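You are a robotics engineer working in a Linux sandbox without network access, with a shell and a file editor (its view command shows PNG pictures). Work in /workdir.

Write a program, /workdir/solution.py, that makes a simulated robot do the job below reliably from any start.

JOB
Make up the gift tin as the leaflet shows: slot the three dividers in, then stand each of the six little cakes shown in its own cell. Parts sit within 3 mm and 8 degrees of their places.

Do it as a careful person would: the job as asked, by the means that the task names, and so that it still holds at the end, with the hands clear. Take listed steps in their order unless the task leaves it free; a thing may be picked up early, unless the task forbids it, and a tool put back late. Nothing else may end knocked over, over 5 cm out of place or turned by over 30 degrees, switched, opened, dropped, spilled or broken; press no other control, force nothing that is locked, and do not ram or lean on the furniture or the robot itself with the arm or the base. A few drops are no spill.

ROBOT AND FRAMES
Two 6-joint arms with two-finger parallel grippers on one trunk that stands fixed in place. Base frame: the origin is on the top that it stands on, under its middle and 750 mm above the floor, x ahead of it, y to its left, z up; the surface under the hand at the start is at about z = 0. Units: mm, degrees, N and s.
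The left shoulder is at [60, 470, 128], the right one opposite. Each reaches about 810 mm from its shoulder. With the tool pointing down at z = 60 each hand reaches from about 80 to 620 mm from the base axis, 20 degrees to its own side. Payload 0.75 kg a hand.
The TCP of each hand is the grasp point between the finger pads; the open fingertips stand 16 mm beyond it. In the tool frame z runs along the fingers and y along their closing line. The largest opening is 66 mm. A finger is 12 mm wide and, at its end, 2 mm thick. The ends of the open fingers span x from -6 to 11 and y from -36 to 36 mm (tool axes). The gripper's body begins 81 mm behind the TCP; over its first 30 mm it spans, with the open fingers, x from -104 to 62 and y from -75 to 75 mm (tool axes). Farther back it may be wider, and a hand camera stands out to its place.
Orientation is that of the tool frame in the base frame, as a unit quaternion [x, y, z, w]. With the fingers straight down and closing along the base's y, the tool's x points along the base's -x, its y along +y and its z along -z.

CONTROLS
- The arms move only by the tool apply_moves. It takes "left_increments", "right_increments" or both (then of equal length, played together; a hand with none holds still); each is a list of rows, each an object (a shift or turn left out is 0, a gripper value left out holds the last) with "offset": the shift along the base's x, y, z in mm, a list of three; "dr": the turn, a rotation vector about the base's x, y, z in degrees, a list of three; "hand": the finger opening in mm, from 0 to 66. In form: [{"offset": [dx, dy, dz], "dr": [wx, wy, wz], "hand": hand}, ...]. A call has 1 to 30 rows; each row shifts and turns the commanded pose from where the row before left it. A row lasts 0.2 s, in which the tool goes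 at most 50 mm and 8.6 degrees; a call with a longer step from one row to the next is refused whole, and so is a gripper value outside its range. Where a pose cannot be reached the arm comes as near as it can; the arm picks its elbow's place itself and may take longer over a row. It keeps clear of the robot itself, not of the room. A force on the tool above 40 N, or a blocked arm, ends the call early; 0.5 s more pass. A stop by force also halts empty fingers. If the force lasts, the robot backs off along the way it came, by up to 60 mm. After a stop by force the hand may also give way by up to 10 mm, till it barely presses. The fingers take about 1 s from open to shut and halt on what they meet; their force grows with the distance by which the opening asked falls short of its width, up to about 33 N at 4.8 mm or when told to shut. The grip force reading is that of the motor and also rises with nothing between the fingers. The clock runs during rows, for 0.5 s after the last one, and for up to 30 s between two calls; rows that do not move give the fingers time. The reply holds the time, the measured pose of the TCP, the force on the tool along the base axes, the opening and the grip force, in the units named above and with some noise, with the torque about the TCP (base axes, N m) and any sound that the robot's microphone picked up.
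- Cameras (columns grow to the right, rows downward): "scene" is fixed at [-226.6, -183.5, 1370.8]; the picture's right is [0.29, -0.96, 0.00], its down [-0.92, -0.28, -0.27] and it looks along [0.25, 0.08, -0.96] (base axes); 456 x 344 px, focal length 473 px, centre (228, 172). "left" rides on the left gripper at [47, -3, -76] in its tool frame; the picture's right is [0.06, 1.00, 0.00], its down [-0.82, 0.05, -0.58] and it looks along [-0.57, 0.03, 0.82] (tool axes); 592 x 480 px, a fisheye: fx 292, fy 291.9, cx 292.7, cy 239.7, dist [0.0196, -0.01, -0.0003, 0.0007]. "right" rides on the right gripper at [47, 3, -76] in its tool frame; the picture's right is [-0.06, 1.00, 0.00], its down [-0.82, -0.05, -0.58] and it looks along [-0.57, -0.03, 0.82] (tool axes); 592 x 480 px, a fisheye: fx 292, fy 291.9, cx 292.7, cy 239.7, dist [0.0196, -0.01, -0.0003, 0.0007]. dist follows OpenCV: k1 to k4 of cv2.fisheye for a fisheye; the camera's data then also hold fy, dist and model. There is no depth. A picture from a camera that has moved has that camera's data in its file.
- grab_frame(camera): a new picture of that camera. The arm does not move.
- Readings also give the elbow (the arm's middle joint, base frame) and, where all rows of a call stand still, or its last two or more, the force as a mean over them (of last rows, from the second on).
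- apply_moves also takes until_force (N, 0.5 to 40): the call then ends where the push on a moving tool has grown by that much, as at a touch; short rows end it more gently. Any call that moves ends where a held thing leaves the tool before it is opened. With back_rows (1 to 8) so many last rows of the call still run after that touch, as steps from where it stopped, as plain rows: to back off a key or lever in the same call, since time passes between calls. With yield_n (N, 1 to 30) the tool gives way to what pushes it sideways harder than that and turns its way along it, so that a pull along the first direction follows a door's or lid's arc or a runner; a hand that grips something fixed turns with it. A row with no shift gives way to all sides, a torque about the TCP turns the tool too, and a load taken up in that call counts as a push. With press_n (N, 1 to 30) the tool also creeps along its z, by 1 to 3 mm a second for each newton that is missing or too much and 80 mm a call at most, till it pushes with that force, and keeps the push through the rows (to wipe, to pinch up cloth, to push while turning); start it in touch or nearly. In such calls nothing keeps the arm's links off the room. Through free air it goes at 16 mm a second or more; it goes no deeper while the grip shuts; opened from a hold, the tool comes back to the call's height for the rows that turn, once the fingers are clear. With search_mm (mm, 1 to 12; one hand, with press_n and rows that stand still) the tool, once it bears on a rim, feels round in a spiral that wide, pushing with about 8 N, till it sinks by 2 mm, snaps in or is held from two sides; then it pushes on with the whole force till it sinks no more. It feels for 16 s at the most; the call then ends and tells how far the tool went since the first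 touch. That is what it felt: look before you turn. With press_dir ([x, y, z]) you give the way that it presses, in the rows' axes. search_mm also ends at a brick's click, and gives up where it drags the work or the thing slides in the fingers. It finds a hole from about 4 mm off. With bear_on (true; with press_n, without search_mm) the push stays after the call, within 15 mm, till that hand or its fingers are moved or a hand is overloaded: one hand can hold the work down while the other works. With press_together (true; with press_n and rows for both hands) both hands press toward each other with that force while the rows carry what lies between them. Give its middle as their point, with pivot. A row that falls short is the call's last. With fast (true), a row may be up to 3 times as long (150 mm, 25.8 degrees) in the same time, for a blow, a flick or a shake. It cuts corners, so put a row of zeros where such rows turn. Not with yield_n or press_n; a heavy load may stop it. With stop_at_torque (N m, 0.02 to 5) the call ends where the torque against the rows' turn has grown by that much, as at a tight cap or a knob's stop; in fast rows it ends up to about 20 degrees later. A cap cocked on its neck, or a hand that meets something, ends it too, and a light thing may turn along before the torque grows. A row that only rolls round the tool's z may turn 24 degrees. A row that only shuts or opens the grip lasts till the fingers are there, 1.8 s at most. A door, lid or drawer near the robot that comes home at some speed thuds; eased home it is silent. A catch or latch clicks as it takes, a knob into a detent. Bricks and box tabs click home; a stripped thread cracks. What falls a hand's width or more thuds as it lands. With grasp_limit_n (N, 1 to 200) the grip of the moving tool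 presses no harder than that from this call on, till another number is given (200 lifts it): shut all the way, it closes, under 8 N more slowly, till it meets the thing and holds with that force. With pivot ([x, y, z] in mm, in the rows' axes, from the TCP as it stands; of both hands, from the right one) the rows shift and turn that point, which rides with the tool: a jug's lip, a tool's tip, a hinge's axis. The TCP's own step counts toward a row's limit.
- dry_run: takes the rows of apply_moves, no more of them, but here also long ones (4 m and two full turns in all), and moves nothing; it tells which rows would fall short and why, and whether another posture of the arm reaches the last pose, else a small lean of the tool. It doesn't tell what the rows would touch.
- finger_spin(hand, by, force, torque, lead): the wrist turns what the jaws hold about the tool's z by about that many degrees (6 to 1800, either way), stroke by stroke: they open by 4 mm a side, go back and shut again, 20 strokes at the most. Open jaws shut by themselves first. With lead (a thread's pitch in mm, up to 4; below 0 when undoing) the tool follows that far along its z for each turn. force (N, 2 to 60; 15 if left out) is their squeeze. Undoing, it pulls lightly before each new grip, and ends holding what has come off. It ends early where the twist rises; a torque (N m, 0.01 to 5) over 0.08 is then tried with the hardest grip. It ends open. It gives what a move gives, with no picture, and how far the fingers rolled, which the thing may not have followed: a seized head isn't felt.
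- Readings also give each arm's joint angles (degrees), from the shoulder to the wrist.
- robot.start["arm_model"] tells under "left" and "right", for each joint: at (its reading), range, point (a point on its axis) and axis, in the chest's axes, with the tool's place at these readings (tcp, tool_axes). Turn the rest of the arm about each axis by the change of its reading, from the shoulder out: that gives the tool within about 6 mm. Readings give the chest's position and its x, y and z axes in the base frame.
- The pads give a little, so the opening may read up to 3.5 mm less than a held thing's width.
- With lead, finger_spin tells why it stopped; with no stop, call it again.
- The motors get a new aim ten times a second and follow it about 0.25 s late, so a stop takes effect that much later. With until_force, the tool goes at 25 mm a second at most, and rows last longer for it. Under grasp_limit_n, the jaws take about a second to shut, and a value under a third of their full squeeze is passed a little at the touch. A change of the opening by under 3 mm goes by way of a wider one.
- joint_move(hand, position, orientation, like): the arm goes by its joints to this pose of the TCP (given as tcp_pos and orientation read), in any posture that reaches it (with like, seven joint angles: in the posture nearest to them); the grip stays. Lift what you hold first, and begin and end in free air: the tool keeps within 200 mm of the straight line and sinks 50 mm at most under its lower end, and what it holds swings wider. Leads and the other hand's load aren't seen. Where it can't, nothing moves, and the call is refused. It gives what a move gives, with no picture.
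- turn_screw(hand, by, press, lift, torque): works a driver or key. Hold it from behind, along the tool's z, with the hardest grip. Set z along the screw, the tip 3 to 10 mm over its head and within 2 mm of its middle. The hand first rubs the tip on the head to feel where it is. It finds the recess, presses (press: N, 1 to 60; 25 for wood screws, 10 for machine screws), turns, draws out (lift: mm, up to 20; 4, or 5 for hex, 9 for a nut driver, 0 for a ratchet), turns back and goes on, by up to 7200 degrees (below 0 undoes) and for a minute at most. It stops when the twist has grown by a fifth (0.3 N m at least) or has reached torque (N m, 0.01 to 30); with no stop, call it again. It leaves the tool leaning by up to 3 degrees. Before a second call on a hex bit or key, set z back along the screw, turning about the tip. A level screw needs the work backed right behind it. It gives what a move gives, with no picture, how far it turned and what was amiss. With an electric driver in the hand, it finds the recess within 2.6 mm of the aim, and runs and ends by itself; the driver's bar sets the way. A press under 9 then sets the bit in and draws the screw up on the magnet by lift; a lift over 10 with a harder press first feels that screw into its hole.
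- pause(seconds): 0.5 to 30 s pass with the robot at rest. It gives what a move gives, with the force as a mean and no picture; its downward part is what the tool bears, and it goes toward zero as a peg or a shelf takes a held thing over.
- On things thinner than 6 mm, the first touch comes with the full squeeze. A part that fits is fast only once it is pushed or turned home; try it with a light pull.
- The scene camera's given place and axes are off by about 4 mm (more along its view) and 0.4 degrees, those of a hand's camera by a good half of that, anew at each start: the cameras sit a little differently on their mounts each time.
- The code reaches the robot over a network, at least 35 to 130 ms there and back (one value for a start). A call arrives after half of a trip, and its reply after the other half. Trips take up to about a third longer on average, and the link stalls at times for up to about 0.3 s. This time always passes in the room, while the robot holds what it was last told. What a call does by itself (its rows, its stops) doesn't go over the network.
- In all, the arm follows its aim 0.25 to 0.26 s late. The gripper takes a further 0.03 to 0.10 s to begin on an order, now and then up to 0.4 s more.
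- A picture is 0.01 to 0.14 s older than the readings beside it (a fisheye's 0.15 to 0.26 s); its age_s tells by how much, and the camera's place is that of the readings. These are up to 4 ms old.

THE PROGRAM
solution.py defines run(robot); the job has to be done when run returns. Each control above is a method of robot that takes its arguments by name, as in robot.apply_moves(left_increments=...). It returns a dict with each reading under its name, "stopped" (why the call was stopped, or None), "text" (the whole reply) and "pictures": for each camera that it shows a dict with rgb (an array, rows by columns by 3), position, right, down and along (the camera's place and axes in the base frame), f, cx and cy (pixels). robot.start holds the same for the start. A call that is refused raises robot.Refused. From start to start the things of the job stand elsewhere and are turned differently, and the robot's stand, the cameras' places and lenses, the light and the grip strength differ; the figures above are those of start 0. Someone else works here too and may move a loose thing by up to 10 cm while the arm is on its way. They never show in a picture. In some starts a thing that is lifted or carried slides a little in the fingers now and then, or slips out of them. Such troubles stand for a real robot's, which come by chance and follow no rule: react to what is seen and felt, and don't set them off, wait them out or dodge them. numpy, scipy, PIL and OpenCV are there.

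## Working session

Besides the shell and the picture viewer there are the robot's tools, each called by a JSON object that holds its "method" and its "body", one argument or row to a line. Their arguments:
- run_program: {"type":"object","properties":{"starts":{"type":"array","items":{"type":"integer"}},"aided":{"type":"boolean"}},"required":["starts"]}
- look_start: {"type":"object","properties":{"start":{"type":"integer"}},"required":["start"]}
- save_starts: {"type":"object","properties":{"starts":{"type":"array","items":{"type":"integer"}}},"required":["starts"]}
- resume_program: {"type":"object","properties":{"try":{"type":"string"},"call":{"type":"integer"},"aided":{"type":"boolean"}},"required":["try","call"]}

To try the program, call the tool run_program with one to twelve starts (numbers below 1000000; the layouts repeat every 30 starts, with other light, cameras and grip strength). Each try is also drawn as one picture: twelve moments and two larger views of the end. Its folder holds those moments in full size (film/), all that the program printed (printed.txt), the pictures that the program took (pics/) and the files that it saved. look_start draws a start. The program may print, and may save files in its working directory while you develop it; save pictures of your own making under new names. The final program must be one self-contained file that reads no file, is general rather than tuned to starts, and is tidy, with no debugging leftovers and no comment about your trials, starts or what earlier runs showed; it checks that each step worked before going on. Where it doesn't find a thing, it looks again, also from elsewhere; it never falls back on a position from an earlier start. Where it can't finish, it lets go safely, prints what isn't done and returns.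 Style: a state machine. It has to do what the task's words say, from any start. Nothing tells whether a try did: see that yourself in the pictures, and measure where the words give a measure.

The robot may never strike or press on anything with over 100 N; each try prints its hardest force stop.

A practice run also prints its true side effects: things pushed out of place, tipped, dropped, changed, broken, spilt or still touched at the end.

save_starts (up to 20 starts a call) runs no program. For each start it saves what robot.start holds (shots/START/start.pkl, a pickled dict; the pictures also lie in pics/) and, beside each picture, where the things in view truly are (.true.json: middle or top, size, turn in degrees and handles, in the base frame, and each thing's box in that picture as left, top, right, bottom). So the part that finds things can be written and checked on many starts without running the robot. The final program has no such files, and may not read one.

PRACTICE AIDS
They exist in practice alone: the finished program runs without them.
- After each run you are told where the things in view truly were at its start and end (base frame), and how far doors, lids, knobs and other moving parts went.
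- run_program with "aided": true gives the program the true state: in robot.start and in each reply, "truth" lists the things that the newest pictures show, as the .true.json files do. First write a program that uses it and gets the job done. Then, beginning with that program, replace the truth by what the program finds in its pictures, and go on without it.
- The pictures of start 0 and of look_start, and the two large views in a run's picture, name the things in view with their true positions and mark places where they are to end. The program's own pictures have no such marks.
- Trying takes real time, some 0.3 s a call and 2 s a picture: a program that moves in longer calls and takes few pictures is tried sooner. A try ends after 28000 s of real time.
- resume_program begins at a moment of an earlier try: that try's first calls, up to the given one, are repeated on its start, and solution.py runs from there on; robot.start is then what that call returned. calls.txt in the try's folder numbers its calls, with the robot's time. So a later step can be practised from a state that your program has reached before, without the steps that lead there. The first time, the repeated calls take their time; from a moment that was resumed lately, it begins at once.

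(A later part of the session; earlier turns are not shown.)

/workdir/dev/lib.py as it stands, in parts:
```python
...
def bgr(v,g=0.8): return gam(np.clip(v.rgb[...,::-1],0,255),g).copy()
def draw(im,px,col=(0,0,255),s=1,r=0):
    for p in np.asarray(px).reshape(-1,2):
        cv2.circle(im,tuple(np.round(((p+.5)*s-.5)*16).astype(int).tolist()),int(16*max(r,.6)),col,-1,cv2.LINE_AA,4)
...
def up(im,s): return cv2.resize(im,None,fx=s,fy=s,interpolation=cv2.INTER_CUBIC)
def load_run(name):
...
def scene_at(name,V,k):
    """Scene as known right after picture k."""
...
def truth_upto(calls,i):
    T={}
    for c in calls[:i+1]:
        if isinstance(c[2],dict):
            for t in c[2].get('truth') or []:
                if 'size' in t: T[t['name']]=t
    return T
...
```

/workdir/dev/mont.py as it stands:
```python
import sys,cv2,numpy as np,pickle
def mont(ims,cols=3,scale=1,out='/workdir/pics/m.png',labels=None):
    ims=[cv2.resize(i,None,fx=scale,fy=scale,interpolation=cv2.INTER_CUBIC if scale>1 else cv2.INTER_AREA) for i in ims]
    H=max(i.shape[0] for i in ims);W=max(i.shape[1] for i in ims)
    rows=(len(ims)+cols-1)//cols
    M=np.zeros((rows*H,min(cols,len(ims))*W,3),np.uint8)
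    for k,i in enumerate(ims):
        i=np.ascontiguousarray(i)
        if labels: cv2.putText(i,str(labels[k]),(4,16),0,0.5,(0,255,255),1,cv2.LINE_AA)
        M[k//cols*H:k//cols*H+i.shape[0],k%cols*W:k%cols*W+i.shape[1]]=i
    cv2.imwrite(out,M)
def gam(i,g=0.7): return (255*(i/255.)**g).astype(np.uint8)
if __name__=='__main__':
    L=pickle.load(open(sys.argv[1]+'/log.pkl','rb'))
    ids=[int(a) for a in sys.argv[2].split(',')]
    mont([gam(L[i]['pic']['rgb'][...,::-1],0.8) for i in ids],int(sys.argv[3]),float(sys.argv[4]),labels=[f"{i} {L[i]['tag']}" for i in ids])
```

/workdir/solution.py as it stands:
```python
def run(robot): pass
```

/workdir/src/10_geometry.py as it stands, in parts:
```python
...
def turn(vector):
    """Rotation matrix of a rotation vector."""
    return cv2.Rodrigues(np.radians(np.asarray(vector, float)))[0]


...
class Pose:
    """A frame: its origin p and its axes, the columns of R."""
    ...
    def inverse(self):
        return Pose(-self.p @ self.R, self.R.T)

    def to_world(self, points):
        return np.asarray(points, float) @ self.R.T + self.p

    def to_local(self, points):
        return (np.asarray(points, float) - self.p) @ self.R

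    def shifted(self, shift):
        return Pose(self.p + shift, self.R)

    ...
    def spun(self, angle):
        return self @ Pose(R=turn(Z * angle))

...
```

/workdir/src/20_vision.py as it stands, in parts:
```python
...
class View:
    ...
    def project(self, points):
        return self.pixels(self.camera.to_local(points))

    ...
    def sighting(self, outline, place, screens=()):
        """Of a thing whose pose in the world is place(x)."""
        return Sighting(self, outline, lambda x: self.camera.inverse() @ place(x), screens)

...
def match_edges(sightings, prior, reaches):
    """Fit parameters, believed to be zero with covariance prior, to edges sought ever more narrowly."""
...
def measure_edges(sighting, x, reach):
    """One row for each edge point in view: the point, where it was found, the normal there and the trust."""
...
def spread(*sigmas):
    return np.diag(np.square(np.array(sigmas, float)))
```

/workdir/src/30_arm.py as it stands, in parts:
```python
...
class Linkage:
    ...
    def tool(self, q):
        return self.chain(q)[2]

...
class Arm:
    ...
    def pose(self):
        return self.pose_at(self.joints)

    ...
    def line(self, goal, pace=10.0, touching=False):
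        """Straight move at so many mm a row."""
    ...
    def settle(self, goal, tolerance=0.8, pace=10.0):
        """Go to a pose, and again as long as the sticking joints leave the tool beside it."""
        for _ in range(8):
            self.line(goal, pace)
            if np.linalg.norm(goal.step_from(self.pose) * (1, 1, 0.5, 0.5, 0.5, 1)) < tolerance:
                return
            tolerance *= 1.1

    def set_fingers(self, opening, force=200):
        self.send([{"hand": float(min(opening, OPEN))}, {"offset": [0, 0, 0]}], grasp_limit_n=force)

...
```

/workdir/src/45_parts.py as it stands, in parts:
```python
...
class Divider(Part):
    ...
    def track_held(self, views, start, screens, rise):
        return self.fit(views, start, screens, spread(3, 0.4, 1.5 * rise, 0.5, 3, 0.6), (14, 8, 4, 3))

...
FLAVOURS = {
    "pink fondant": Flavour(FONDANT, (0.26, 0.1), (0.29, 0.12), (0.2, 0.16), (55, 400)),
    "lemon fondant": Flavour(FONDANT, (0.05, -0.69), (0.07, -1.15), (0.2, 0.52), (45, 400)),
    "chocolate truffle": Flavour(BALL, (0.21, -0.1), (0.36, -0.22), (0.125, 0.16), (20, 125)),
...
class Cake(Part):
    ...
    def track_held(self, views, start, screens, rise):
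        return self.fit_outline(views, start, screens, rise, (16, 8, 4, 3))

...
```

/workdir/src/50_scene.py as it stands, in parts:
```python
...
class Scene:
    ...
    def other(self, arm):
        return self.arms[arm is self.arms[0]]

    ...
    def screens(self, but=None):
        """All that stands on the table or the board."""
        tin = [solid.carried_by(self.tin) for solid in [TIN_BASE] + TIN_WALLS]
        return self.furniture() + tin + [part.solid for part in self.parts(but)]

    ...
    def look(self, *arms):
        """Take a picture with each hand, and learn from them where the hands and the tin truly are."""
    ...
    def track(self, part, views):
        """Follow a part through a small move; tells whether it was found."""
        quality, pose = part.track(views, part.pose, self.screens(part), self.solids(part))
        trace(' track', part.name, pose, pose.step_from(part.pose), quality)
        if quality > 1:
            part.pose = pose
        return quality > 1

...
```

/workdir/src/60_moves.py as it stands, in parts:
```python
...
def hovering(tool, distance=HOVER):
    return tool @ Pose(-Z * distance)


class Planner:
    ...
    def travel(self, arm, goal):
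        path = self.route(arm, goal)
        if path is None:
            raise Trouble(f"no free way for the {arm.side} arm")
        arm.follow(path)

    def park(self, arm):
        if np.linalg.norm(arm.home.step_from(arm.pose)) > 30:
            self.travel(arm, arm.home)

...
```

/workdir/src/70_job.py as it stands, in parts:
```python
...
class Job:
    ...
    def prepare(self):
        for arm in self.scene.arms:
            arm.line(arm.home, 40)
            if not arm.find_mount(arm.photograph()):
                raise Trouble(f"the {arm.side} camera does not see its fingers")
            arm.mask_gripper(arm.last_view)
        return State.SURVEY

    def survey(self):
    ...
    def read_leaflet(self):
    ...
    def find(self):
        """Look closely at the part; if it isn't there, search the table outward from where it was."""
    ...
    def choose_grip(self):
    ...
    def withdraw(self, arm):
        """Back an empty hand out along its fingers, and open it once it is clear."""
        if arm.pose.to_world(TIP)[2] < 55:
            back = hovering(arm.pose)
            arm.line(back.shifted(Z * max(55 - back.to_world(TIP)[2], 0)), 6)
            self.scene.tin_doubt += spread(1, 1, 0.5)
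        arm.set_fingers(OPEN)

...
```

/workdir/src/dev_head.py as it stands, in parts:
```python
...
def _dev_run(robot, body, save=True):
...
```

```bash
cd /workdir && cat > src/exp3.py <<'E'
def _exp(robot):
    job=Job(robot);sc=job.scene;pl=job.planner
    job.prepare();job.survey();job.read_leaflet()
    for name,forces in (('pink fondant',(7.5,4,2.5)),('lemon fondant',(2.5,4,7.5))):
        part=job.part=[c for c in sc.cakes if c.name==name][0]
        job.find();job.choose_grip()
        arm,grip,opening=job.plan[:3]
        pl.park(sc.other(arm));arm.set_fingers(opening);pl.travel(arm,hovering(part.pose@grip,47))
        for h in (4,6.5,9):
          out=[]
          for f in forces:
            g=Pose(Z*(h-11.5))@grip
            try:
                arm.settle(hovering(part.pose@g,20),1.5);sc.track(part,sc.look(arm))
                arm.settle(part.pose@g,1.0,6)
                tip=part.pose.to_local(arm.pose.to_world(TIP))[2]+16
                arm.set_fingers(0,f);o=[arm.opening]
                here=arm.pose
                arm.line(here.shifted(Z*8),4);o.append(arm.opening)
                v=sc.look(arm)
                start=arm.pose@here.inverse()@part.pose
                m=match_edges([v[0].sighting(part.outline,lambda x:start.shifted(x[:3]).spun(x[3])@Pose(R=np.diag(1+np.r_[x[4:],0]/100)))],spread(2,2,1,3,15,15),(20,12,8,4,3))
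                arm.line(here.shifted(-Z),2,True);o.append(arm.opening)
                out.append(f'f{f} tip{tip:.1f} '+'/'.join('%.1f'%x for x in o)+' sq%.0f'%m.x[4:].min())
            except Trouble as t: out.append(str(t))
            arm.set_fingers(opening)
          print(name[:5],h,' | '.join(out))
        job.withdraw(arm)
def run(robot): _dev_run(robot,_exp)
E
cat src/[1-9]*.py src/dev_head.py src/exp3.py > solution.py; python -c "import solution"
```

```text
(no output)
```

{"method": "run_program", "body": {
  "starts": [2,0,12],
  "aided": true
}}

```text
start 2: the program ran to its end; ended at 319 s after 202 calls; force stops 0; side effects: none; picture: runs/020_start2/film.png
truly, at the start (base frame, mm): long divider middle [290.0, 170.0, 21.0], turned -180.0 degrees; short divider middle [290.0, 220.0, 21.0], turned -180.0 degrees; short divider middle [290.0, 270.0, 21.0], turned -180.0 degrees; pink fondant cake middle [92.0, -85.0, 16.0], turned 102.0 degrees; chocolate truffle middle [304.0, -183.0, 25.0], turned 12.0 degrees; green macaron middle [193.0, -3.0, 23.0], turned 158.0 degrees; lemon fondant cake middle [362.0, -272.0, 24.0], turned 90.0 degrees; raspberry dome middle [274.0, -124.0, 24.0], turned -92.0 degrees; coconut ball middle [395.0, -26.0, 25.0], turned -5.0 degrees; apricot dome middle [362.0, -140.0, 24.0], turned 72.0 degrees; purple macaron middle [218.0, -140.0, 23.0], turned 90.0 degrees; gift tin middle [290.0, 5.0, 22.0], turned -90.0 degrees; blue pastry board middle [290.0, 5.0, 9.0], turned -90.0 degrees; gift tin leaflet middle [570.0, -23.0, 133.0], turned -92.0 degrees
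truly, at the end (base frame, mm): long divider middle [290.0, 170.0, 21.0], turned 180.0 degrees; short divider middle [290.0, 220.0, 21.0], turned 180.0 degrees; short divider middle [290.0, 270.0, 21.0], turned 180.0 degrees; pink fondant cake middle [94.0, -83.0, 16.0], turned 100.0 degrees; chocolate truffle middle [304.0, -183.0, 25.0], turned 12.0 degrees; green macaron middle [193.0, -3.0, 23.0], turned 158.0 degrees; lemon fondant cake middle [362.0, -281.0, 24.0], turned 90.0 degrees; raspberry dome middle [274.0, -124.0, 24.0], turned -92.0 degrees; coconut ball middle [395.0, -26.0, 25.0], turned -5.0 degrees; apricot dome middle [362.0, -140.0, 24.0], turned 72.0 degrees; purple macaron middle [218.0, -140.0, 23.0], turned 90.0 degrees; gift tin middle [290.0, 5.0, 22.0], turned -90.0 degrees; blue pastry board middle [290.0, 5.0, 9.0], turned -90.0 degrees; gift tin leaflet middle [570.0, -23.0, 133.0], turned -92.0 degrees
pink  4 f7.5 tip5.2 28.5/27.0/27.0 sq-15 | f4 tip4.2 27.0/27.4/27.4 sq-14 | f2.5 tip3.7 42.9/32.7/29.3 sq-12
pink  6.5 f7.5 tip6.9 28.1/26.6/26.6 sq-16 | f4 tip5.6 26.2/26.2/26.2 sq-18 | f2.5 tip7.3 27.4/27.4/27.4 sq-15
pink  9 f7.5 tip7.8 27.0/25.5/25.5 sq-18 | f4 tip8.7 27.7/27.7/27.7 sq-16 | f2.5 tip10.1 27.4/27.0/27.0 sq-16
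lemon 4 f2.5 tip3.9 29.6/29.3/29.6 sq-13 | f4 tip4.8 27.4/27.7/27.7 sq-17 | f7.5 tip4.2 27.7/27.0/27.0 sq-18
lemon 6.5 f2.5 tip6.0 30.8/27.7/27.7 sq-17 | f4 tip5.6 28.5/28.5/28.5 sq-16 | f7.5 tip7.1 27.4/27.4/27.4 sq-18
lemon 9 f2.5 tip8.4 29.6/29.6/29.6 sq-12 | f4 tip7.6 27.0/27.0/27.0 sq-5 | f7.5 tip9.1 27.4/26.6/26.6 sq-20

start 0: the program ran to its end; ended at 312 s after 196 calls; force stops 0; side effects: none; picture: runs/020_start0/film.png
truly, at the start (base frame, mm): long divider middle [190.0, 120.0, 21.0], turned -180.0 degrees; short divider middle [190.0, 170.0, 21.0], turned -180.0 degrees; short divider middle [190.0, 220.0, 21.0], turned -180.0 degrees; pink fondant cake middle [91.0, -248.0, 24.0], turned 2.0 degrees; chocolate truffle middle [35.0, -137.0, 18.0], turned 28.0 degrees; green macaron middle [262.0, -256.0, 23.0], turned 81.0 degrees; lemon fondant cake middle [262.0, -322.0, 24.0], turned 90.0 degrees; raspberry dome middle [194.0, -193.0, 24.0], turned 165.0 degrees; coconut ball middle [188.0, -253.0, 25.0], turned -17.0 degrees; gift tin leaflet middle [451.0, -47.0, 133.0], turned -95.0 degrees; gift tin middle [190.0, -45.0, 22.0], turned -90.0 degrees; blue pastry board middle [190.0, -45.0, 9.0], turned -90.0 degrees; apricot dome middle [262.0, -190.0, 24.0], turned 72.0 degrees; purple macaron middle [118.0, -190.0, 23.0], turned 90.0 degrees
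truly, at the end (base frame, mm): long divider middle [190.0, 120.0, 21.0], turned -180.0 degrees; short divider middle [190.0, 170.0, 21.0], turned -180.0 degrees; short divider middle [190.0, 220.0, 21.0], turned -180.0 degrees; pink fondant cake middle [85.0, -246.0, 24.0], turned 3.0 degrees; chocolate truffle middle [35.0, -137.0, 18.0], turned 28.0 degrees; green macaron middle [262.0, -256.0, 23.0], turned 81.0 degrees; lemon fondant cake middle [259.0, -318.0, 24.0], turned 89.0 degrees; raspberry dome middle [194.0, -193.0, 24.0], turned 165.0 degrees; coconut ball middle [188.0, -253.0, 25.0], turned -17.0 degrees; apricot dome middle [262.0, -190.0, 24.0], turned 72.0 degrees; purple macaron middle [118.0, -190.0, 23.0], turned 90.0 degrees; gift tin middle [190.0, -45.0, 22.0], turned -90.0 degrees; blue pastry board middle [190.0, -45.0, 9.0], turned -90.0 degrees; gift tin leaflet middle [451.0, -47.0, 133.0], turned -95.0 degrees
pink  4 f7.5 tip4.9 28.1/26.8/26.8 sq-19 | f4 tip2.5 28.7/28.8/28.7 sq-14 | f2.5 tip3.5 28.6/28.5/28.4 sq-16
pink  6.5 f7.5 tip6.6 27.8/26.8/26.8 sq-18 | f4 tip7.0 26.9/27.4/27.4 sq-18 | f2.5 tip7.0 27.1/27.9/28.1 sq-17
pink  9 f7.5 tip8.7 27.4/26.9/26.9 sq-17 | f4 tip8.7 26.3/26.9/26.9 sq-17 | f2.5 tip8.7 26.9/27.4/27.4 sq-17
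lemon 4 f2.5 tip4.0 29.9/27.5/27.6 sq-19 | f4 tip4.4 26.4/27.1/27.3 sq-21 | f7.5 tip4.7 27.9/26.5/26.5 sq-17
lemon 6.5 f2.5 tip6.6 26.6/27.1/27.7 sq-21 | f4 tip6.7 27.9/27.9/28.1 sq-18 | f7.5 tip6.6 28.6/26.9/27.1 sq-20
lemon 9 f2.5 tip8.6 28.1/27.9/28.1 sq-18 | f4 tip9.7 27.2/27.2/27.3 sq-20 | f7.5 tip8.9 27.8/22.0/22.0 sq-27

start 12: the program ran to its end; ended at 332 s after 212 calls; force stops 0; side effects: none; picture: runs/020_start12/film.png
truly, at the start (base frame, mm): long divider middle [290.0, 70.0, 21.0], turned -180.0 degrees; short divider middle [290.0, 120.0, 21.0], turned -180.0 degrees; short divider middle [290.0, 170.0, 21.0], turned -180.0 degrees; pink fondant cake middle [218.0, -372.0, 24.0], turned 108.0 degrees; chocolate truffle middle [105.0, -237.0, 17.0], turned -12.0 degrees; green macaron middle [261.0, -290.0, 23.0], turned 102.0 degrees; lemon fondant cake middle [331.0, -309.0, 24.0], turned 71.0 degrees; raspberry dome middle [166.0, -189.0, 24.0], turned -156.0 degrees; coconut ball middle [290.0, -372.0, 25.0], turned 99.0 degrees; apricot dome middle [362.0, -240.0, 24.0], turned 72.0 degrees; purple macaron middle [218.0, -240.0, 23.0], turned 90.0 degrees; gift tin middle [290.0, -95.0, 22.0], turned -90.0 degrees; door lever middle [726.0, 711.0, 271.0], turned to -0.0 degrees (shut 0.0, open 40.0); blue pastry board middle [290.0, -95.0, 9.0], turned -90.0 degrees; gift tin leaflet middle [569.0, -149.0, 133.0], turned -91.0 degrees
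truly, at the end (base frame, mm): long divider middle [290.0, 70.0, 21.0], turned -180.0 degrees; short divider middle [290.0, 120.0, 21.0], turned -180.0 degrees; short divider middle [290.0, 170.0, 21.0], turned -180.0 degrees; pink fondant cake middle [214.0, -372.0, 24.0], turned 111.0 degrees; chocolate truffle middle [105.0, -237.0, 17.0], turned -12.0 degrees; green macaron middle [262.0, -290.0, 23.0], turned 102.0 degrees; lemon fondant cake middle [333.0, -311.0, 24.0], turned 71.0 degrees; raspberry dome middle [167.0, -189.0, 24.0], turned -156.0 degrees; coconut ball middle [291.0, -372.0, 25.0], turned 99.0 degrees; apricot dome middle [363.0, -240.0, 24.0], turned 72.0 degrees; purple macaron middle [219.0, -240.0, 23.0], turned 90.0 degrees; gift tin middle [291.0, -95.0, 22.0], turned -90.0 degrees; blue pastry board middle [291.0, -95.0, 9.0], turned -90.0 degrees; gift tin leaflet middle [569.0, -149.0, 133.0], turned -91.0 degrees
truly, parts that move: door lever turns from 0 (shut) to 40 (open) degrees: -0 at the start, -0 to -0 on the way, -0 at the end
pink  4 f7.5 tip5.5 27.3/27.3/27.3 sq-16 | f4 tip4.4 27.3/27.6/27.6 sq-17 | f2.5 tip4.2 28.9/28.6/28.6 sq-12
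pink  6.5 f7.5 tip6.3 28.6/27.3/27.3 sq-15 | f4 tip7.8 28.3/28.1/28.1 sq-12 | f2.5 tip6.6 29.4/29.4/29.4 sq-13
pink  9 f7.5 tip8.8 28.6/27.3/27.3 sq-15 | f4 tip8.7 28.3/28.3/28.3 sq-12 | f2.5 tip9.3 29.9/29.6/29.9 sq-8
lemon 4 f2.5 tip3.4 30.9/27.8/27.6 sq-17 | f4 tip4.0 29.9/26.0/26.3 sq-22 | f7.5 tip3.4 27.0/25.5/25.5 sq-23
lemon 6.5 f2.5 tip6.6 28.1/28.1/28.1 sq-17 | f4 tip6.8 26.8/26.8/26.8 sq-20 | f7.5 tip6.6 26.5/25.2/25.5 sq-13
lemon 9 f2.5 tip8.0 25.5/26.5/26.5 sq-21 | f4 tip10.0 27.8/25.2/25.5 sq-24 | f7.5 tip9.0 26.5/25.2/25.2 sq-24
```

```bash
cd /workdir && python - <<'E'
s=open('src/exp3.py').read()
s=s.replace("(('pink fondant',(7.5,4,2.5)),('lemon fondant',(2.5,4,7.5)))","(('pink fondant',(0,20,45)),('lemon fondant',(45,20,0)))")
s=s.replace("for h in (4,6.5,9):","for h in (6,9,12,16):")
s=s.replace("g=Pose(Z*(h-11.5))@grip","g=Pose(Z*(h-11.5)).spun(f)@grip")
s=s.replace("arm.set_fingers(0,f)","arm.set_fingers(0,4)")
s=s.replace("' sq%.0f'%m.x[4:].min()","' sq%.0f yaw%.0f'%(m.x[4:].min(),m.x[3])").replace("f'f{f} tip","f'a{f} tip")
open('src/exp3.py','w').write(s)
E
cat src/[1-9]*.py src/dev_head.py src/exp3.py > solution.py; python -c "import solution"
```

```text
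(no output)
```

{"method": "run_program", "body": {
  "starts": [4,12],
  "aided": true
}}

```text
start 4: the program ran to its end; ended at 432 s after 247 calls; force stops 0; side effects: none; picture: runs/021_start4/film.png
truly, at the start (base frame, mm): long divider middle [190.0, 170.0, 21.0], turned -180.0 degrees; short divider middle [190.0, 220.0, 21.0], turned -180.0 degrees; short divider middle [190.0, 270.0, 21.0], turned -180.0 degrees; pink fondant cake middle [182.0, -200.0, 24.0], turned -161.0 degrees; chocolate truffle middle [110.0, -210.0, 25.0], turned -159.0 degrees; green macaron middle [301.0, -198.0, 23.0], turned 0.0 degrees; lemon fondant cake middle [262.0, -272.0, 24.0], turned 90.0 degrees; raspberry dome middle [28.0, -146.0, 14.0], turned 31.0 degrees; coconut ball middle [190.0, -272.0, 25.0], turned 99.0 degrees; gift tin leaflet middle [469.0, 59.0, 133.0], turned -88.0 degrees; gift tin middle [190.0, 5.0, 22.0], turned -90.0 degrees; blue pastry board middle [190.0, 5.0, 9.0], turned -90.0 degrees; apricot dome middle [262.0, -140.0, 24.0], turned 72.0 degrees; purple macaron middle [118.0, -140.0, 23.0], turned 90.0 degrees
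truly, at the end (base frame, mm): long divider middle [190.0, 170.0, 21.0], turned -180.0 degrees; short divider middle [190.0, 220.0, 21.0], turned -180.0 degrees; short divider middle [190.0, 270.0, 21.0], turned -180.0 degrees; pink fondant cake middle [251.0, -212.0, 24.0], turned -159.0 degrees; chocolate truffle middle [110.0, -210.0, 25.0], turned -159.0 degrees; green macaron middle [301.0, -198.0, 23.0], turned 0.0 degrees; lemon fondant cake middle [266.0, -275.0, 24.0], turned 78.0 degrees; raspberry dome middle [28.0, -146.0, 14.0], turned 31.0 degrees; coconut ball middle [190.0, -272.0, 25.0], turned 99.0 degrees; apricot dome middle [262.0, -140.0, 24.0], turned 72.0 degrees; purple macaron middle [118.0, -140.0, 23.0], turned 90.0 degrees; gift tin middle [190.0, 5.0, 22.0], turned -90.0 degrees; blue pastry board middle [190.0, 5.0, 9.0], turned -90.0 degrees; gift tin leaflet middle [469.0, 59.0, 133.0], turned -88.0 degrees
pink  6 a0 tip5.1 0.0/0.0/0.0 sq0 yaw0 | a20 tip6.2 0.0/0.0/0.0 sq0 yaw0 | a45 tip5.0 0.0/0.0/0.0 sq0 yaw0
pink  9 a0 tip8.3 0.0/0.0/0.0 sq0 yaw0 | a20 tip8.6 0.0/0.0/0.0 sq0 yaw0 | a45 tip8.9 0.0/0.0/0.0 sq0 yaw0
pink  12 a0 tip11.7 0.0/0.0/0.0 sq0 yaw0 | a20 tip12.2 0.0/0.0/0.0 sq0 yaw0 | a45 tip11.9 0.0/0.0/0.0 sq0 yaw0
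pink  16 a0 tip15.4 0.0/0.0/0.0 sq0 yaw0 | a20 tip16.0 0.0/0.0/0.0 sq0 yaw0 | a45 tip15.8 0.0/0.0/0.0 sq0 yaw0
lemon 6 a45 tip6.1 27.9/28.2/28.2 sq-22 yaw-2 | a20 tip5.8 28.8/28.8/28.8 sq-13 yaw1 | a0 tip6.3 28.2/28.2/28.2 sq-17 yaw-0
lemon 9 a45 tip8.4 29.1/29.1/29.4 sq-21 yaw-1 | a20 tip8.2 27.0/27.0/27.0 sq-19 yaw-0 | a0 tip8.0 28.2/28.2/28.2 sq-17 yaw-1
lemon 12 a45 tip11.3 29.1/22.5/22.5 sq5 yaw-0 | the right arm stopped: stopped in row 4 (right hand): the held thing left the tool; the commanded pose is now the measured one | a0 tip11.4 28.2/27.9/27.9 sq-18 yaw0
lemon 16 a45 tip15.8 26.1/26.1/26.4 sq-20 yaw-0 | a20 tip14.6 24.3/24.0/24.0 sq-12 yaw2 | a0 tip16.2 21.3/21.9/21.9 sq-23 yaw-1

start 12: the program ran to its end; ended at 448 s after 261 calls; force stops 0; side effects: none; picture: runs/021_start12/film.png
truly, at the start (base frame, mm): long divider middle [290.0, 70.0, 21.0], turned -180.0 degrees; short divider middle [290.0, 120.0, 21.0], turned -180.0 degrees; short divider middle [290.0, 170.0, 21.0], turned -180.0 degrees; pink fondant cake middle [218.0, -372.0, 24.0], turned 108.0 degrees; chocolate truffle middle [105.0, -237.0, 17.0], turned -12.0 degrees; green macaron middle [261.0, -290.0, 23.0], turned 102.0 degrees; lemon fondant cake middle [331.0, -309.0, 24.0], turned 71.0 degrees; raspberry dome middle [166.0, -189.0, 24.0], turned -156.0 degrees; coconut ball middle [290.0, -372.0, 25.0], turned 99.0 degrees; apricot dome middle [362.0, -240.0, 24.0], turned 72.0 degrees; purple macaron middle [218.0, -240.0, 23.0], turned 90.0 degrees; gift tin middle [290.0, -95.0, 22.0], turned -90.0 degrees; door lever middle [726.0, 711.0, 271.0], turned to -0.0 degrees (shut 0.0, open 40.0); blue pastry board middle [290.0, -95.0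, 9.0], turned -90.0 degrees; gift tin leaflet middle [569.0, -149.0, 133.0], turned -91.0 degrees
truly, at the end (base frame, mm): long divider middle [290.0, 70.0, 21.0], turned -180.0 degrees; short divider middle [290.0, 120.0, 21.0], turned -180.0 degrees; short divider middle [290.0, 170.0, 21.0], turned -180.0 degrees; pink fondant cake middle [227.0, -379.0, 24.0], turned 135.0 degrees; chocolate truffle middle [105.0, -237.0, 17.0], turned -12.0 degrees; green macaron middle [261.0, -290.0, 23.0], turned 102.0 degrees; lemon fondant cake middle [320.0, -314.0, 24.0], turned 151.0 degrees; raspberry dome middle [166.0, -189.0, 24.0], turned -156.0 degrees; coconut ball middle [363.0, -384.0, 25.0], turned 109.0 degrees; apricot dome middle [362.0, -240.0, 24.0], turned 72.0 degrees; purple macaron middle [218.0, -240.0, 23.0], turned 90.0 degrees; gift tin middle [290.0, -95.0, 22.0], turned -90.0 degrees; blue pastry board middle [290.0, -95.0, 9.0], turned -90.0 degrees; gift tin leaflet middle [569.0, -149.0, 133.0], turned -91.0 degrees
truly, parts that move: door lever turns from 0 (shut) to 40 (open) degrees: -0 at the start, -0 to -0 on the way, -0 at the end
pink  6 a0 tip5.9 26.8/27.6/27.6 sq-16 yaw-1 | a20 tip6.3 26.5/27.0/27.0 sq-12 yaw-4 | a45 tip6.8 28.1/28.1/28.3 sq-9 yaw2
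pink  9 a0 tip8.4 28.6/28.6/28.6 sq-12 yaw-2 | a20 tip7.8 28.9/28.9/28.9 sq-9 yaw-3 | a45 tip8.4 26.8/27.8/27.8 sq-9 yaw0
pink  12 a0 tip12.6 22.1/22.1/22.1 sq-19 yaw-1 | a20 tip11.4 26.3/26.3/26.3 sq-12 yaw2 | a45 tip12.0 29.1/28.3/28.3 sq-11 yaw2
pink  16 a0 tip16.2 22.9/22.9/22.9 sq-13 yaw-0 | a20 tip15.9 22.6/22.9/22.9 sq-6 yaw3 | a45 tip16.0 28.1/28.1/28.1 sq-10 yaw1
lemon 6 a45 tip5.0 27.6/27.6/27.6 sq-16 yaw1 | a20 tip6.2 29.9/29.1/29.1 sq-4 yaw-2 | a0 tip5.1 26.5/26.5/26.5 sq-20 yaw0
lemon 9 a45 tip9.6 29.1/28.9/29.1 sq-20 yaw-1 | a20 tip9.5 26.8/26.8/26.8 sq-21 yaw-1 | a0 tip9.4 28.1/28.1/28.1 sq-16 yaw-0
lemon 12 a45 tip10.4 27.3/27.3/27.3 sq-23 yaw-0 | a20 tip12.6 28.1/27.8/27.8 sq-5 yaw3 | a0 tip12.5 25.5/26.0/26.0 sq-8 yaw3
lemon 16 a45 tip15.1 25.5/24.4/24.2 sq-11 yaw1 | a20 tip16.1 22.1/21.1/21.3 sq-4 yaw1 | a0 tip16.5 21.8/21.8/22.1 sq-23 yaw-1
```

```bash
cd /workdir && for r in 021_start12 021_start4 020_start2; do echo $r; grep -E "TRUE (pink|lemon)" runs/$r/trace.txt | sed -E 's/\[[0-9]+ (p[0-9]+)\] +TRUE (.)[a-z ]+/\1\2/' | tr '\n' ' '; echo; done; grep -A1 "HELD pink" runs/016_start4/trace.txt | cut -c1-100
```

```text
021_start12
p15p[217 -373 33] 108 0 p16p[218 -373 24] 108 0 p17p[219 -374 32] 108 0 p18p[219 -375 24] 108 0 p19p[219 -377 31] 107 0 p20p[221 -377 24] 108 0 p21p[221 -379 30] 108 0 p22p[222 -378 24] 108 0 p23p[223 -378 31] 108 0 p24p[223 -378 24] 108 0 p25p[223 -379 32] 108 0 p26p[223 -379 24] 108 0 p27p[224 -380 27] 106 1 p28p[224 -380 24] 106 0 p29p[224 -381 33] 115 0 p30p[224 -381 24] 115 0 p31p[224 -382 32] 116 0 p32p[224 -382 24] 116 0 p33p[223 -381 31] 115 0 p34p[224 -381 24] 116 0 p35p[228 -379 31] 135 0 p36p[227 -380 24] 136 0 p37p[229 -380 31] 135 0 p38p[227 -379 24] 135 0 p41l[332 -309 31] 71 0 p42l[332 -309 24] 71 0 p43l[330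 -308 31] 71 0 p44l[330 -308 24] 71 0 p45l[330 -307 32] 71 0 p46l[331 -307 24] 71 0 p47l[329 -307 32] 71 0 p48l[328 -309 24] 71 0 p49l[328 -309 31] 71 0 p50l[328 -310 24] 71 0 p51l[327 -310 32] 71 0 p52l[327 -311 24] 71 0 p53l[326 -311 32] 70 0 p54l[326 -312 24] 70 0 p55l[324 -312 33] 81 0 p56l[325 -312 24] 80 0 p57l[324 -312 32] 90 0 p58l[323 -313 24] 90 0 p59l[323 -313 27] 126 1 p60l[323 -314 24] 131 0 p61l[319 -314 28] 151 1 p62l[319 -314 24] 151 0 p63l[320 -314 28] 151 0 
021_start4
p14p[251 -212 24] -159 0 p41l[262 -272 32] 90 0 p42l[262 -273 24] 90 0 p45l[262 -271 31] 91 0 p46l[262 -272 24] 91 0 p47l[263 -272 32] 91 0 p49l[264 -273 31] 90 0 p50l[264 -273 24] 90 0 p53l[266 -276 24] 47 0 p54l[268 -275 24] 46 0 p55l[267 -273 24] 59 0 p56l[267 -273 32] 59 0 p58l[267 -273 32] 59 1 p59l[267 -273 24] 60 0 p60l[267 -275 31] 79 0 p61l[267 -275 24] 79 0 p62l[266 -275 30] 78 0 
020_start2
p15p[91 -83 19] 102 1 p16p[91 -84 16] 102 0 p17p[90 -84 22] 102 0 p18p[90 -83 16] 102 0 p19p[89 -84 16] 102 0 p21p[89 -84 23] 102 0 p22p[89 -86 16] 102 0 p23p[90 -85 24] 102 1 p24p[89 -85 16] 102 0 p25p[90 -84 23] 101 0 p26p[89 -84 16] 101 0 p27p[90 -83 22] 101 0 p28p[91 -83 16] 101 0 p29p[92 -84 24] 100 0 p30p[92 -83 16] 100 0 p31p[94 -83 23] 100 0 p32p[94 -83 16] 100 0 p35l[363 -274 31] 90 0 p36l[363 -274 24] 90 0 p37l[363 -274 32] 90 0 p39l[363 -275 31] 90 1 p40l[363 -275 24] 90 0 p42l[362 -273 24] 90 0 p43l[362 -273 31] 90 0 p45l[362 -274 31] 90 0 p46l[362 -274 24] 90 0 p47l[362 -276 31] 91 0 p48l[362 -276 24] 91 0 p49l[362 -279 32] 90 0 p50l[362 -280 24] 90 0 p51l[361 -281 30] 90 0 
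[175 p62] HELD pink fondant 29.10
[175 p62]   outline [1.1 -0.1 -0.8 -0.2 0.2 -10.1] [85] [96]
--
[178 p63] HELD pink fondant 29.10
[178 p63]   outline [0.6 0.1 -0.7 0.5 2.4 -8.5] [79] [94]
--
[200 p67] HELD pink fondant 23.40
[200 p67]   outline [0.4 0.2 -0.8 0.5 -1.1 -11.1] [73] [74]
--
[203 p68] HELD pink fondant 23.40
[203 p68]   outline [0.5 -0.1 -0.4 -0.1 0.8 -9.7] [72] [74]
```

```bash
cd /workdir && sed -n '/STATE CHOOSE_GRIP raspberry/,$p' runs/016_start4/trace.txt | grep -v -E "look|HELD" | head -24 | cut -c1-170; echo; grep -E "SEATED|MISFIT|TROUBLE|PLAN|TRUE (gift tin|coco|rasp|lemon|green|pink)|FINAL" runs/016_start7/trace.txt | sed -n '/p48\]/,/p145\]/p' | cut -c1-140 | head -120
```

```text
[322 p101] STATE CHOOSE_GRIP raspberry dome
[322 p101]  choose raspberry dome 8.52 1935
[322 p101] PLAN right <14.0 -145.2 22.8 y-5.4 t145.0> 52 <79.6 -234.6 36.1 y-180.0 t125.0> <87.2 -234.6 27.0 y-1.0 t15.4>
[322 p101] STATE PICK raspberry dome
[327 p102]  track raspberry dome <21.5 -146.2 15.3 y-1.8 t105.4> [-1.6 -0.2 0.1 0.0 0.0 0.0] 1.39
[329 p102] GRIP 31.50 4.00 [-1.3 0.8 0.7 0.1 -0.1 0.1]
[329 p102] STATE CARRY raspberry dome
[331 p102] STATE SET_DOWN raspberry dome
[332 p103]    TRUE raspberry dome [91 -236 66] -15 18
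[332 p103]   outline [1.5 -0.2 0.2 -0.0 -0.2 -0.0] [30] [83]
[332 p103]  track raspberry dome <88.8 -236.9 68.8 y-1.0 t15.8> [1.5 -0.2 0.2 -0.0 0.0 -0.0] 1.20
[336 p104]    TRUE raspberry dome [89 -234 31] -15 18
[336 p104]   outline [1.4 -0.0 -0.1 -0.0 -0.2 0.6] [37] [83]
[336 p104]  track raspberry dome <88.2 -234.6 33.3 y-0.9 t15.5> [1.4 -0.0 -0.1 -0.0 0.0 -0.0] 1.49
[336 p104] ALIGN 5.80 [0.8 0.1 0.5 0.1 0.1 0.1]
[339 p105]    TRUE raspberry dome [88 -234 31] -15 18
[339 p105]   outline [2.2 0.2 0.0 -0.0 -0.4 -0.0] [45] [86]
[339 p105]  track raspberry dome <89.0 -234.3 32.4 y-0.7 t15.2> [2.2 0.2 0.0 -0.0 -0.0 -0.0] 1.74
[339 p105] ALIGN 5.72 [1.8 0.4 -0.1 -0.0 -0.1 0.2]
[341 p106]    TRUE raspberry dome [86 -234 31] -15 18
[341 p106]   outline [2.5 -0.0 0.1 -0.0 -0.4 0.2] [43] [88]
[341 p106]  track raspberry dome <89.5 -234.9 32.9 y-1.1 t15.4> [2.5 -0.0 0.1 -0.0 0.0 -0.0] 1.63
[341 p106] ALIGN 5.78 [2.2 -0.2 0.5 0.1 0.0 -0.1]
[343 p107]    TRUE raspberry dome [84 -234 31] -15 18

[156 p48] MISFIT pink fondant 352.78 <-102.6 -337.5 -4.0 y19.5 t0.0>
[156 p48] PLAN right <273.3 -318.9 35.5 y-160.6 t180.0> 52 <370.6 17.4 39.5 y-0.1 t180.0> <373.7 17.4 28.0 y179.9 t0.0>
[164 p49] TROUBLE the right arm stopped: stopped in row 3 (right hand): the held thing left the tool; the commanded pose is now the measured
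[167 p50]    TRUE pink fondant cake [370 14 58] -95 1
[173 p51]    TRUE pink fondant cake [374 16 28] -92 0
[176 p52]    TRUE pink fondant cake [374 15 27] -91 0
[176 p52] SEATED [2.9 0.0 -0.0 0.1 -0.3 -0.5] 2.89
[181 p53]    TRUE pink fondant cake [371 15 28] -90 0
[181 p53] SEATED [-0.3 0.4 -0.0 0.1 0.1 -0.0] 0.47
[188 p54] MISFIT pink fondant 0.36 <0.3 0.1 0.0 y-0.3 t0.0>
[193 p56] MISFIT chocolate truffle 148.64 <-31.4 -145.2 -3.5 y-0.1 t0.0>
[193 p56] PLAN right <345.0 -184.9 36.0 y-135.0 t180.0> 52 <376.3 -44.0 39.5 y135.1 t180.0> <374.1 -41.8 28.0 y-89.9 t0.0>
[198 p57]    TRUE raspberry dome [253 -267 24] 49 0
[214 p60] SEATED [1.0 0.3 0.0 0.0 -0.1 0.0] 1.03
[218 p61] SEATED [1.1 0.1 0.0 0.1 -0.2 -0.0] 1.08
[223 p62] MISFIT chocolate truffle 1.10 <0.2 1.1 -0.0 y-0.1 t0.0>
[227 p64] MISFIT green macaron 178.28 <-176.9 -21.3 -6.9 y-0.6 t13.6>
[227 p64] PLAN right <199.6 -121.4 32.6 y-161.8 t180.0> 52 <186.0 -136.9 26.6 y-120.0 t165.0> <183.0 -142.0 16.3 y41.8 t1.4>
[237 p66]    TRUE green macaron [182 -146 66] -100 7
[242 p67]    TRUE green macaron [181 -145 22] -100 7
[244 p67] SEATED [0.3 1.0 -0.0 0.2 -0.1 -0.0] 7.20
[249 p68]    TRUE green macaron [183 -144 15] -99 0
[251 p69] MISFIT green macaron 192.74 <-188.3 -39.7 -11.4 y0.0 t0.0>
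[251 p69] PLAN right <186.9 -139.1 28.1 y-150.0 t180.0> 52 <374.7 -103.3 39.5 y135.0 t180.0> <372.5 -101.1 28.0 y-75.0 t0.0>
[260 p71]    TRUE green macaron [371 -106 70] -174 0
[264 p72]    TRUE green macaron [370 -103 31] -174 1
[268 p73]    TRUE green macaron [370 -102 27] -174 0
[268 p73] SEATED [-0.1 0.9 0.0 0.1 -0.3 0.1] 0.87
[273 p74] MISFIT green macaron 2.14 <-1.1 1.9 0.1 y-0.1 t0.0>
[273 p74] PLAN right <372.9 -98.8 40.0 y-45.0 t165.0> 39 <373.9 -100.7 39.9 y-44.9 t165.0> <373.9 -100.7 28.0 y0.1 t0.0>
[286 p77]    TRUE green macaron [375 -107 69] -173 0
[291 p78]    TRUE green macaron [373 -105 35] -173 0
[294 p79]    TRUE green macaron [373 -104 27] -173 0
[294 p79] SEATED [1.6 -0.1 -0.0 0.1 -0.0 -0.1] 1.62
[297 p80]    TRUE green macaron [372 -103 27] -173 0
[297 p80] SEATED [0.2 0.7 0.0 0.1 -0.1 0.1] 0.69
[302 p81] MISFIT green macaron 0.88 <0.8 -0.4 0.1 y-0.0 t0.0>
[306 p83] MISFIT lemon fondant 259.38 <-226.1 -126.5 -11.8 y-82.6 t0.0>
[306 p83] PLAN right <88.2 -106.6 27.7 y-82.6 t180.0> 52 <317.7 17.0 39.5 y-179.9 t180.0> <314.6 17.0 28.0 y-179.9 t0.0>
[315 p85]    TRUE lemon fondant cake [313 11 68] -89 1
[321 p86]    TRUE lemon fondant cake [311 14 35] -90 0
[324 p87]    TRUE lemon fondant cake [309 14 28] -90 0
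[324 p87] SEATED [-1.9 -0.5 -0.0 -0.1 0.2 -0.5] 1.96
[327 p88]    TRUE lemon fondant cake [310 13 28] -90 0
[327 p88] SEATED [-0.7 -1.4 -0.0 -0.0 0.1 -0.1] 1.54
[330 p89]    TRUE lemon fondant cake [310 14 28] -90 0
[330 p89] SEATED [-0.7 -0.8 -0.0 -0.1 0.1 -0.0] 1.07
[336 p90]    TRUE pink fondant cake [371 14 28] -90 0
[336 p90]    TRUE green macaron [372 -104 27] -173 0
[336 p90]    TRUE lemon fondant cake [310 13 28] -89 0
[336 p90] MISFIT lemon fondant 2.03 <-1.8 -1.0 -0.0 y0.6 t0.0>
[336 p90] PLAN left <316.3 15.4 39.5 y-179.3 t180.0> 39 <318.1 16.4 39.5 y-179.9 t180.0> <315.0 16.4 28.0 y0.1 t0.0>
[348 p92]    TRUE lemon fondant cake [311 14 66] -90 0
[351 p93]    TRUE lemon fondant cake [311 14 34] -90 0
[354 p94]    TRUE lemon fondant cake [310 13 29] -90 0
[354 p94] SEATED [0.3 -0.8 -0.0 -0.2 0.1 0.0] 0.85
[359 p95] MISFIT lemon fondant 1.48 <-1.3 -0.8 -0.0 y-0.6 t0.0>
[364 p97] MISFIT raspberry dome 229.56 <-60.0 -221.6 -3.3 y-0.1 t0.0>
[364 p97] PLAN right <257.3 -261.8 36.2 y-135.0 t180.0> 52 <314.7 -39.2 39.5 y-89.9 t180.0> <314.7 -42.3 28.0 y45.1 t0.0>
[374 p99]    TRUE raspberry dome [310 -47 66] 94 2
[378 p100]    TRUE raspberry dome [311 -46 34] 94 2
[383 p101]    TRUE raspberry dome [313 -47 35] 97 3
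[386 p102]    TRUE raspberry dome [312 -48 28] 97 3
[386 p102] SEATED [-0.0 -0.8 -0.0 -0.1 0.0 -0.1] 0.80
[391 p103]    TRUE raspberry dome [311 -48 28] 97 0
[391 p103] MISFIT raspberry dome 3.85 <-1.1 -3.7 -0.0 y-0.1 t0.0>
[391 p103] PLAN right <313.7 -42.7 39.5 y-90.0 t180.0> 39 <314.8 -39.0 39.5 y-89.9 t180.0> <314.8 -42.1 28.0 y0.1 t0.0>
[401 p105]    TRUE raspberry dome [312 -47 68] 98 1
[404 p106]    TRUE raspberry dome [312 -46 35] 98 1
[407 p107]    TRUE raspberry dome [312 -47 28] 98 1
[407 p107] SEATED [-0.2 0.2 -0.1 0.0 0.1 -0.2] 0.26
[412 p108]    TRUE raspberry dome [311 -47 28] 98 0
[412 p108] MISFIT raspberry dome 2.69 <-0.9 -2.5 -0.0 y-0.1 t0.0>
[412 p108] PLAN right <316.2 -42.4 39.5 y-135.0 t180.0> 39 <314.9 -38.9 39.5 y-89.9 t180.0> <314.9 -42.0 28.0 y45.1 t0.0>
[421 p110]    TRUE raspberry dome [311 -45 68] 142 0
[426 p111]    TRUE raspberry dome [312 -47 34] 142 0
[429 p112]    TRUE raspberry dome [311 -47 28] 142 0
[429 p112] SEATED [-0.1 -0.3 -0.0 0.1 0.0 -0.2] 0.36
[434 p113] MISFIT raspberry dome 2.94 <-1.2 -2.7 -0.0 y-0.1 t0.0>
[434 p113] PLAN right <315.9 -42.6 39.5 y-135.0 t180.0> 39 <314.9 -39.0 39.5 y-89.9 t180.0> <314.9 -42.1 28.0 y45.1 t0.0>
[445 p115]    TRUE raspberry dome [312 -46 67] -172 1
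[448 p116]    TRUE raspberry dome [312 -46 33] -172 0
[450 p117]    TRUE raspberry dome [312 -47 35] -172 0
[456 p118]    TRUE raspberry dome [313 -48 28] -172 0
[456 p118] SEATED [0.9 -0.6 -0.0 -0.2 0.0 -0.2] 1.08
[459 p119]    TRUE raspberry dome [312 -46 28] -172 0
[459 p119] SEATED [0.1 0.7 -0.0 -0.0 -0.0 -0.1] 0.67
[464 p120] MISFIT raspberry dome 1.62 <-0.6 -1.5 -0.0 y-0.1 t0.0>
[468 p122] MISFIT coconut ball 220.46 <28.1 -218.6 -3.3 y-0.1 t0.0>
[468 p122] PLAN right <346.3 -318.0 36.2 y-150.0 t180.0> 52 <317.4 -103.2 39.5 y135.1 t180.0> <315.2 -101.0 28.0 y-74.9 t0.0>
[475 p123] TROUBLE the right arm stopped: stopped in row 7 (right hand): the held thing left the tool; the commanded pose is now the measure
[476 p124]    TRUE coconut ball [340 -322 25] 95 0
[482 p126] MISFIT coconut ball 220.83 <27.0 -219.1 -3.1 y-0.1 t0.0>
[482 p126] PLAN right <345.4 -318.4 36.4 y-150.0 t180.0> 52 <317.6 -103.0 39.5 y135.1 t180.0> <315.4 -100.8 28.0 y-74.9 t0.0>
[492 p128]    TRUE coconut ball [311 -99 73] 11 1
[496 p129]    TRUE coconut ball [312 -103 33] 11 0
[499 p130]    TRUE coconut ball [312 -104 29] 11 0
[499 p130] SEATED [0.5 -0.8 0.1 0.0 -0.1 -0.2] 0.91
[503 p131]    TRUE coconut ball [311 -102 29] 11 0
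[503 p131] SEATED [0.2 0.7 0.1 0.2 -0.1 0.1] 0.71
[508 p132] MISFIT coconut ball 2.22 <-1.4 1.7 -0.0 y-0.1 t0.0>
[508 p132] PLAN right <315.9 -101.3 39.5 y135.0 t180.0> 39 <317.3 -103.1 39.5 y135.1 t180.0> <315.1 -100.9 28.0 y0.1 t0.0>
[519 p134]    TRUE coconut ball [312 -102 68] 11 0
[522 p135]    TRUE coconut ball [313 -103 34] 11 0
[525 p136]    TRUE coconut ball [311 -103 29] 11 0
[525 p136] SEATED [0.1 0.0 0.1 0.2 0.1 -0.0] 0.13
[530 p137]    TRUE coconut ball [312 -103 29] 11 0
[530 p137] MISFIT coconut ball 1.28 <-0.9 0.9 0.0 y-0.1 t0.0>
[530 p137] STATE FINAL_CHECK coconut ball
[532 p138] FINAL long divider None
[532 p138] FINAL short divider 0.94
[532 p138] FINAL short divider 1.71
[532 p138] FINAL pink fondant 0.58
[532 p138] FINAL chocolate truffle 1.12
[532 p138] FINAL green macaron 1.45
[532 p138] FINAL lemon fondant 1.85
[532 p138] FINAL raspberry dome 1.58
[532 p138] FINAL coconut ball 1.53
[573 p154] TROUBLE the long divider is nowhere to be seen
[614 p170] TROUBLE the long divider is nowhere to be seen
```

```bash
cd /workdir && cat > dev/t_edge.py <<'E'
exec(open('/workdir/dev/lib.py').read())
ims=[];lab=[]
for a in sys.argv[1:]:
    r,ks=a.split(':');calls,V=load_run(r)
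    for k in map(int,ks.split(',')):
        sc=scene_at(r,V,k);v=V[k];c=sc.by[sc.held]
        start=sc.tool@sc.grip.inverse();start.p[2]=28
        T=truth_upto(calls,v.call);tin=T['gift tin'];t=[T[n] for n in T if n.startswith(c.name)][0]
        true=Pose((*tin['centre'][:2],0),turn(Z*(tin['yaw']+90))).to_local(t['centre']);true[2]=28
        q,pose=c.track_held([v],start,sc.screens(c),.3)
        s=3.2;o=np.array([222,120]);im=up(bgr(v,.55)[o[1]:o[1]+150,o[0]:o[0]+145],s)
        e=measure_edges(v.sighting(c.outline,lambda x:pose,sc.screens(c)),0,5)
        draw(im,v.project(pose.to_world(e[:,:3]))-o,(255,255,0),s,1);draw(im,e[e[:,7]>.3,3:5]-o,(0,255,0),s,1.5)
        print(k,q,sc.tin.to_local(pose.p)-true)
        ims.append(im);lab.append(f'{r[-2:]} {k}')
mont(ims,4,labels=lab)
E
python dev/t_edge.py 016_start7:102,107,119,131,73,61,89,53
```

```text
102 1.6017316017316017 [-0.53  2.2  -0.04]
107 1.1711711711711712 [-0.69  2.15 -0.05]
119 1.4718614718614718 [-0.35  1.65 -0.03]
131 3.2323232323232327 [ 0.66 -1.31  0.05]
73 3.0092592592592595 [ 0.42 -0.13  0.  ]
61 1.6417910447761195 [ 0.57 -0.94  0.01]
89 2.359550561797753 [ 0.78  0.2  -0.03]
53 1.3675213675213675 [-0.81  0.37 -0.01]
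```

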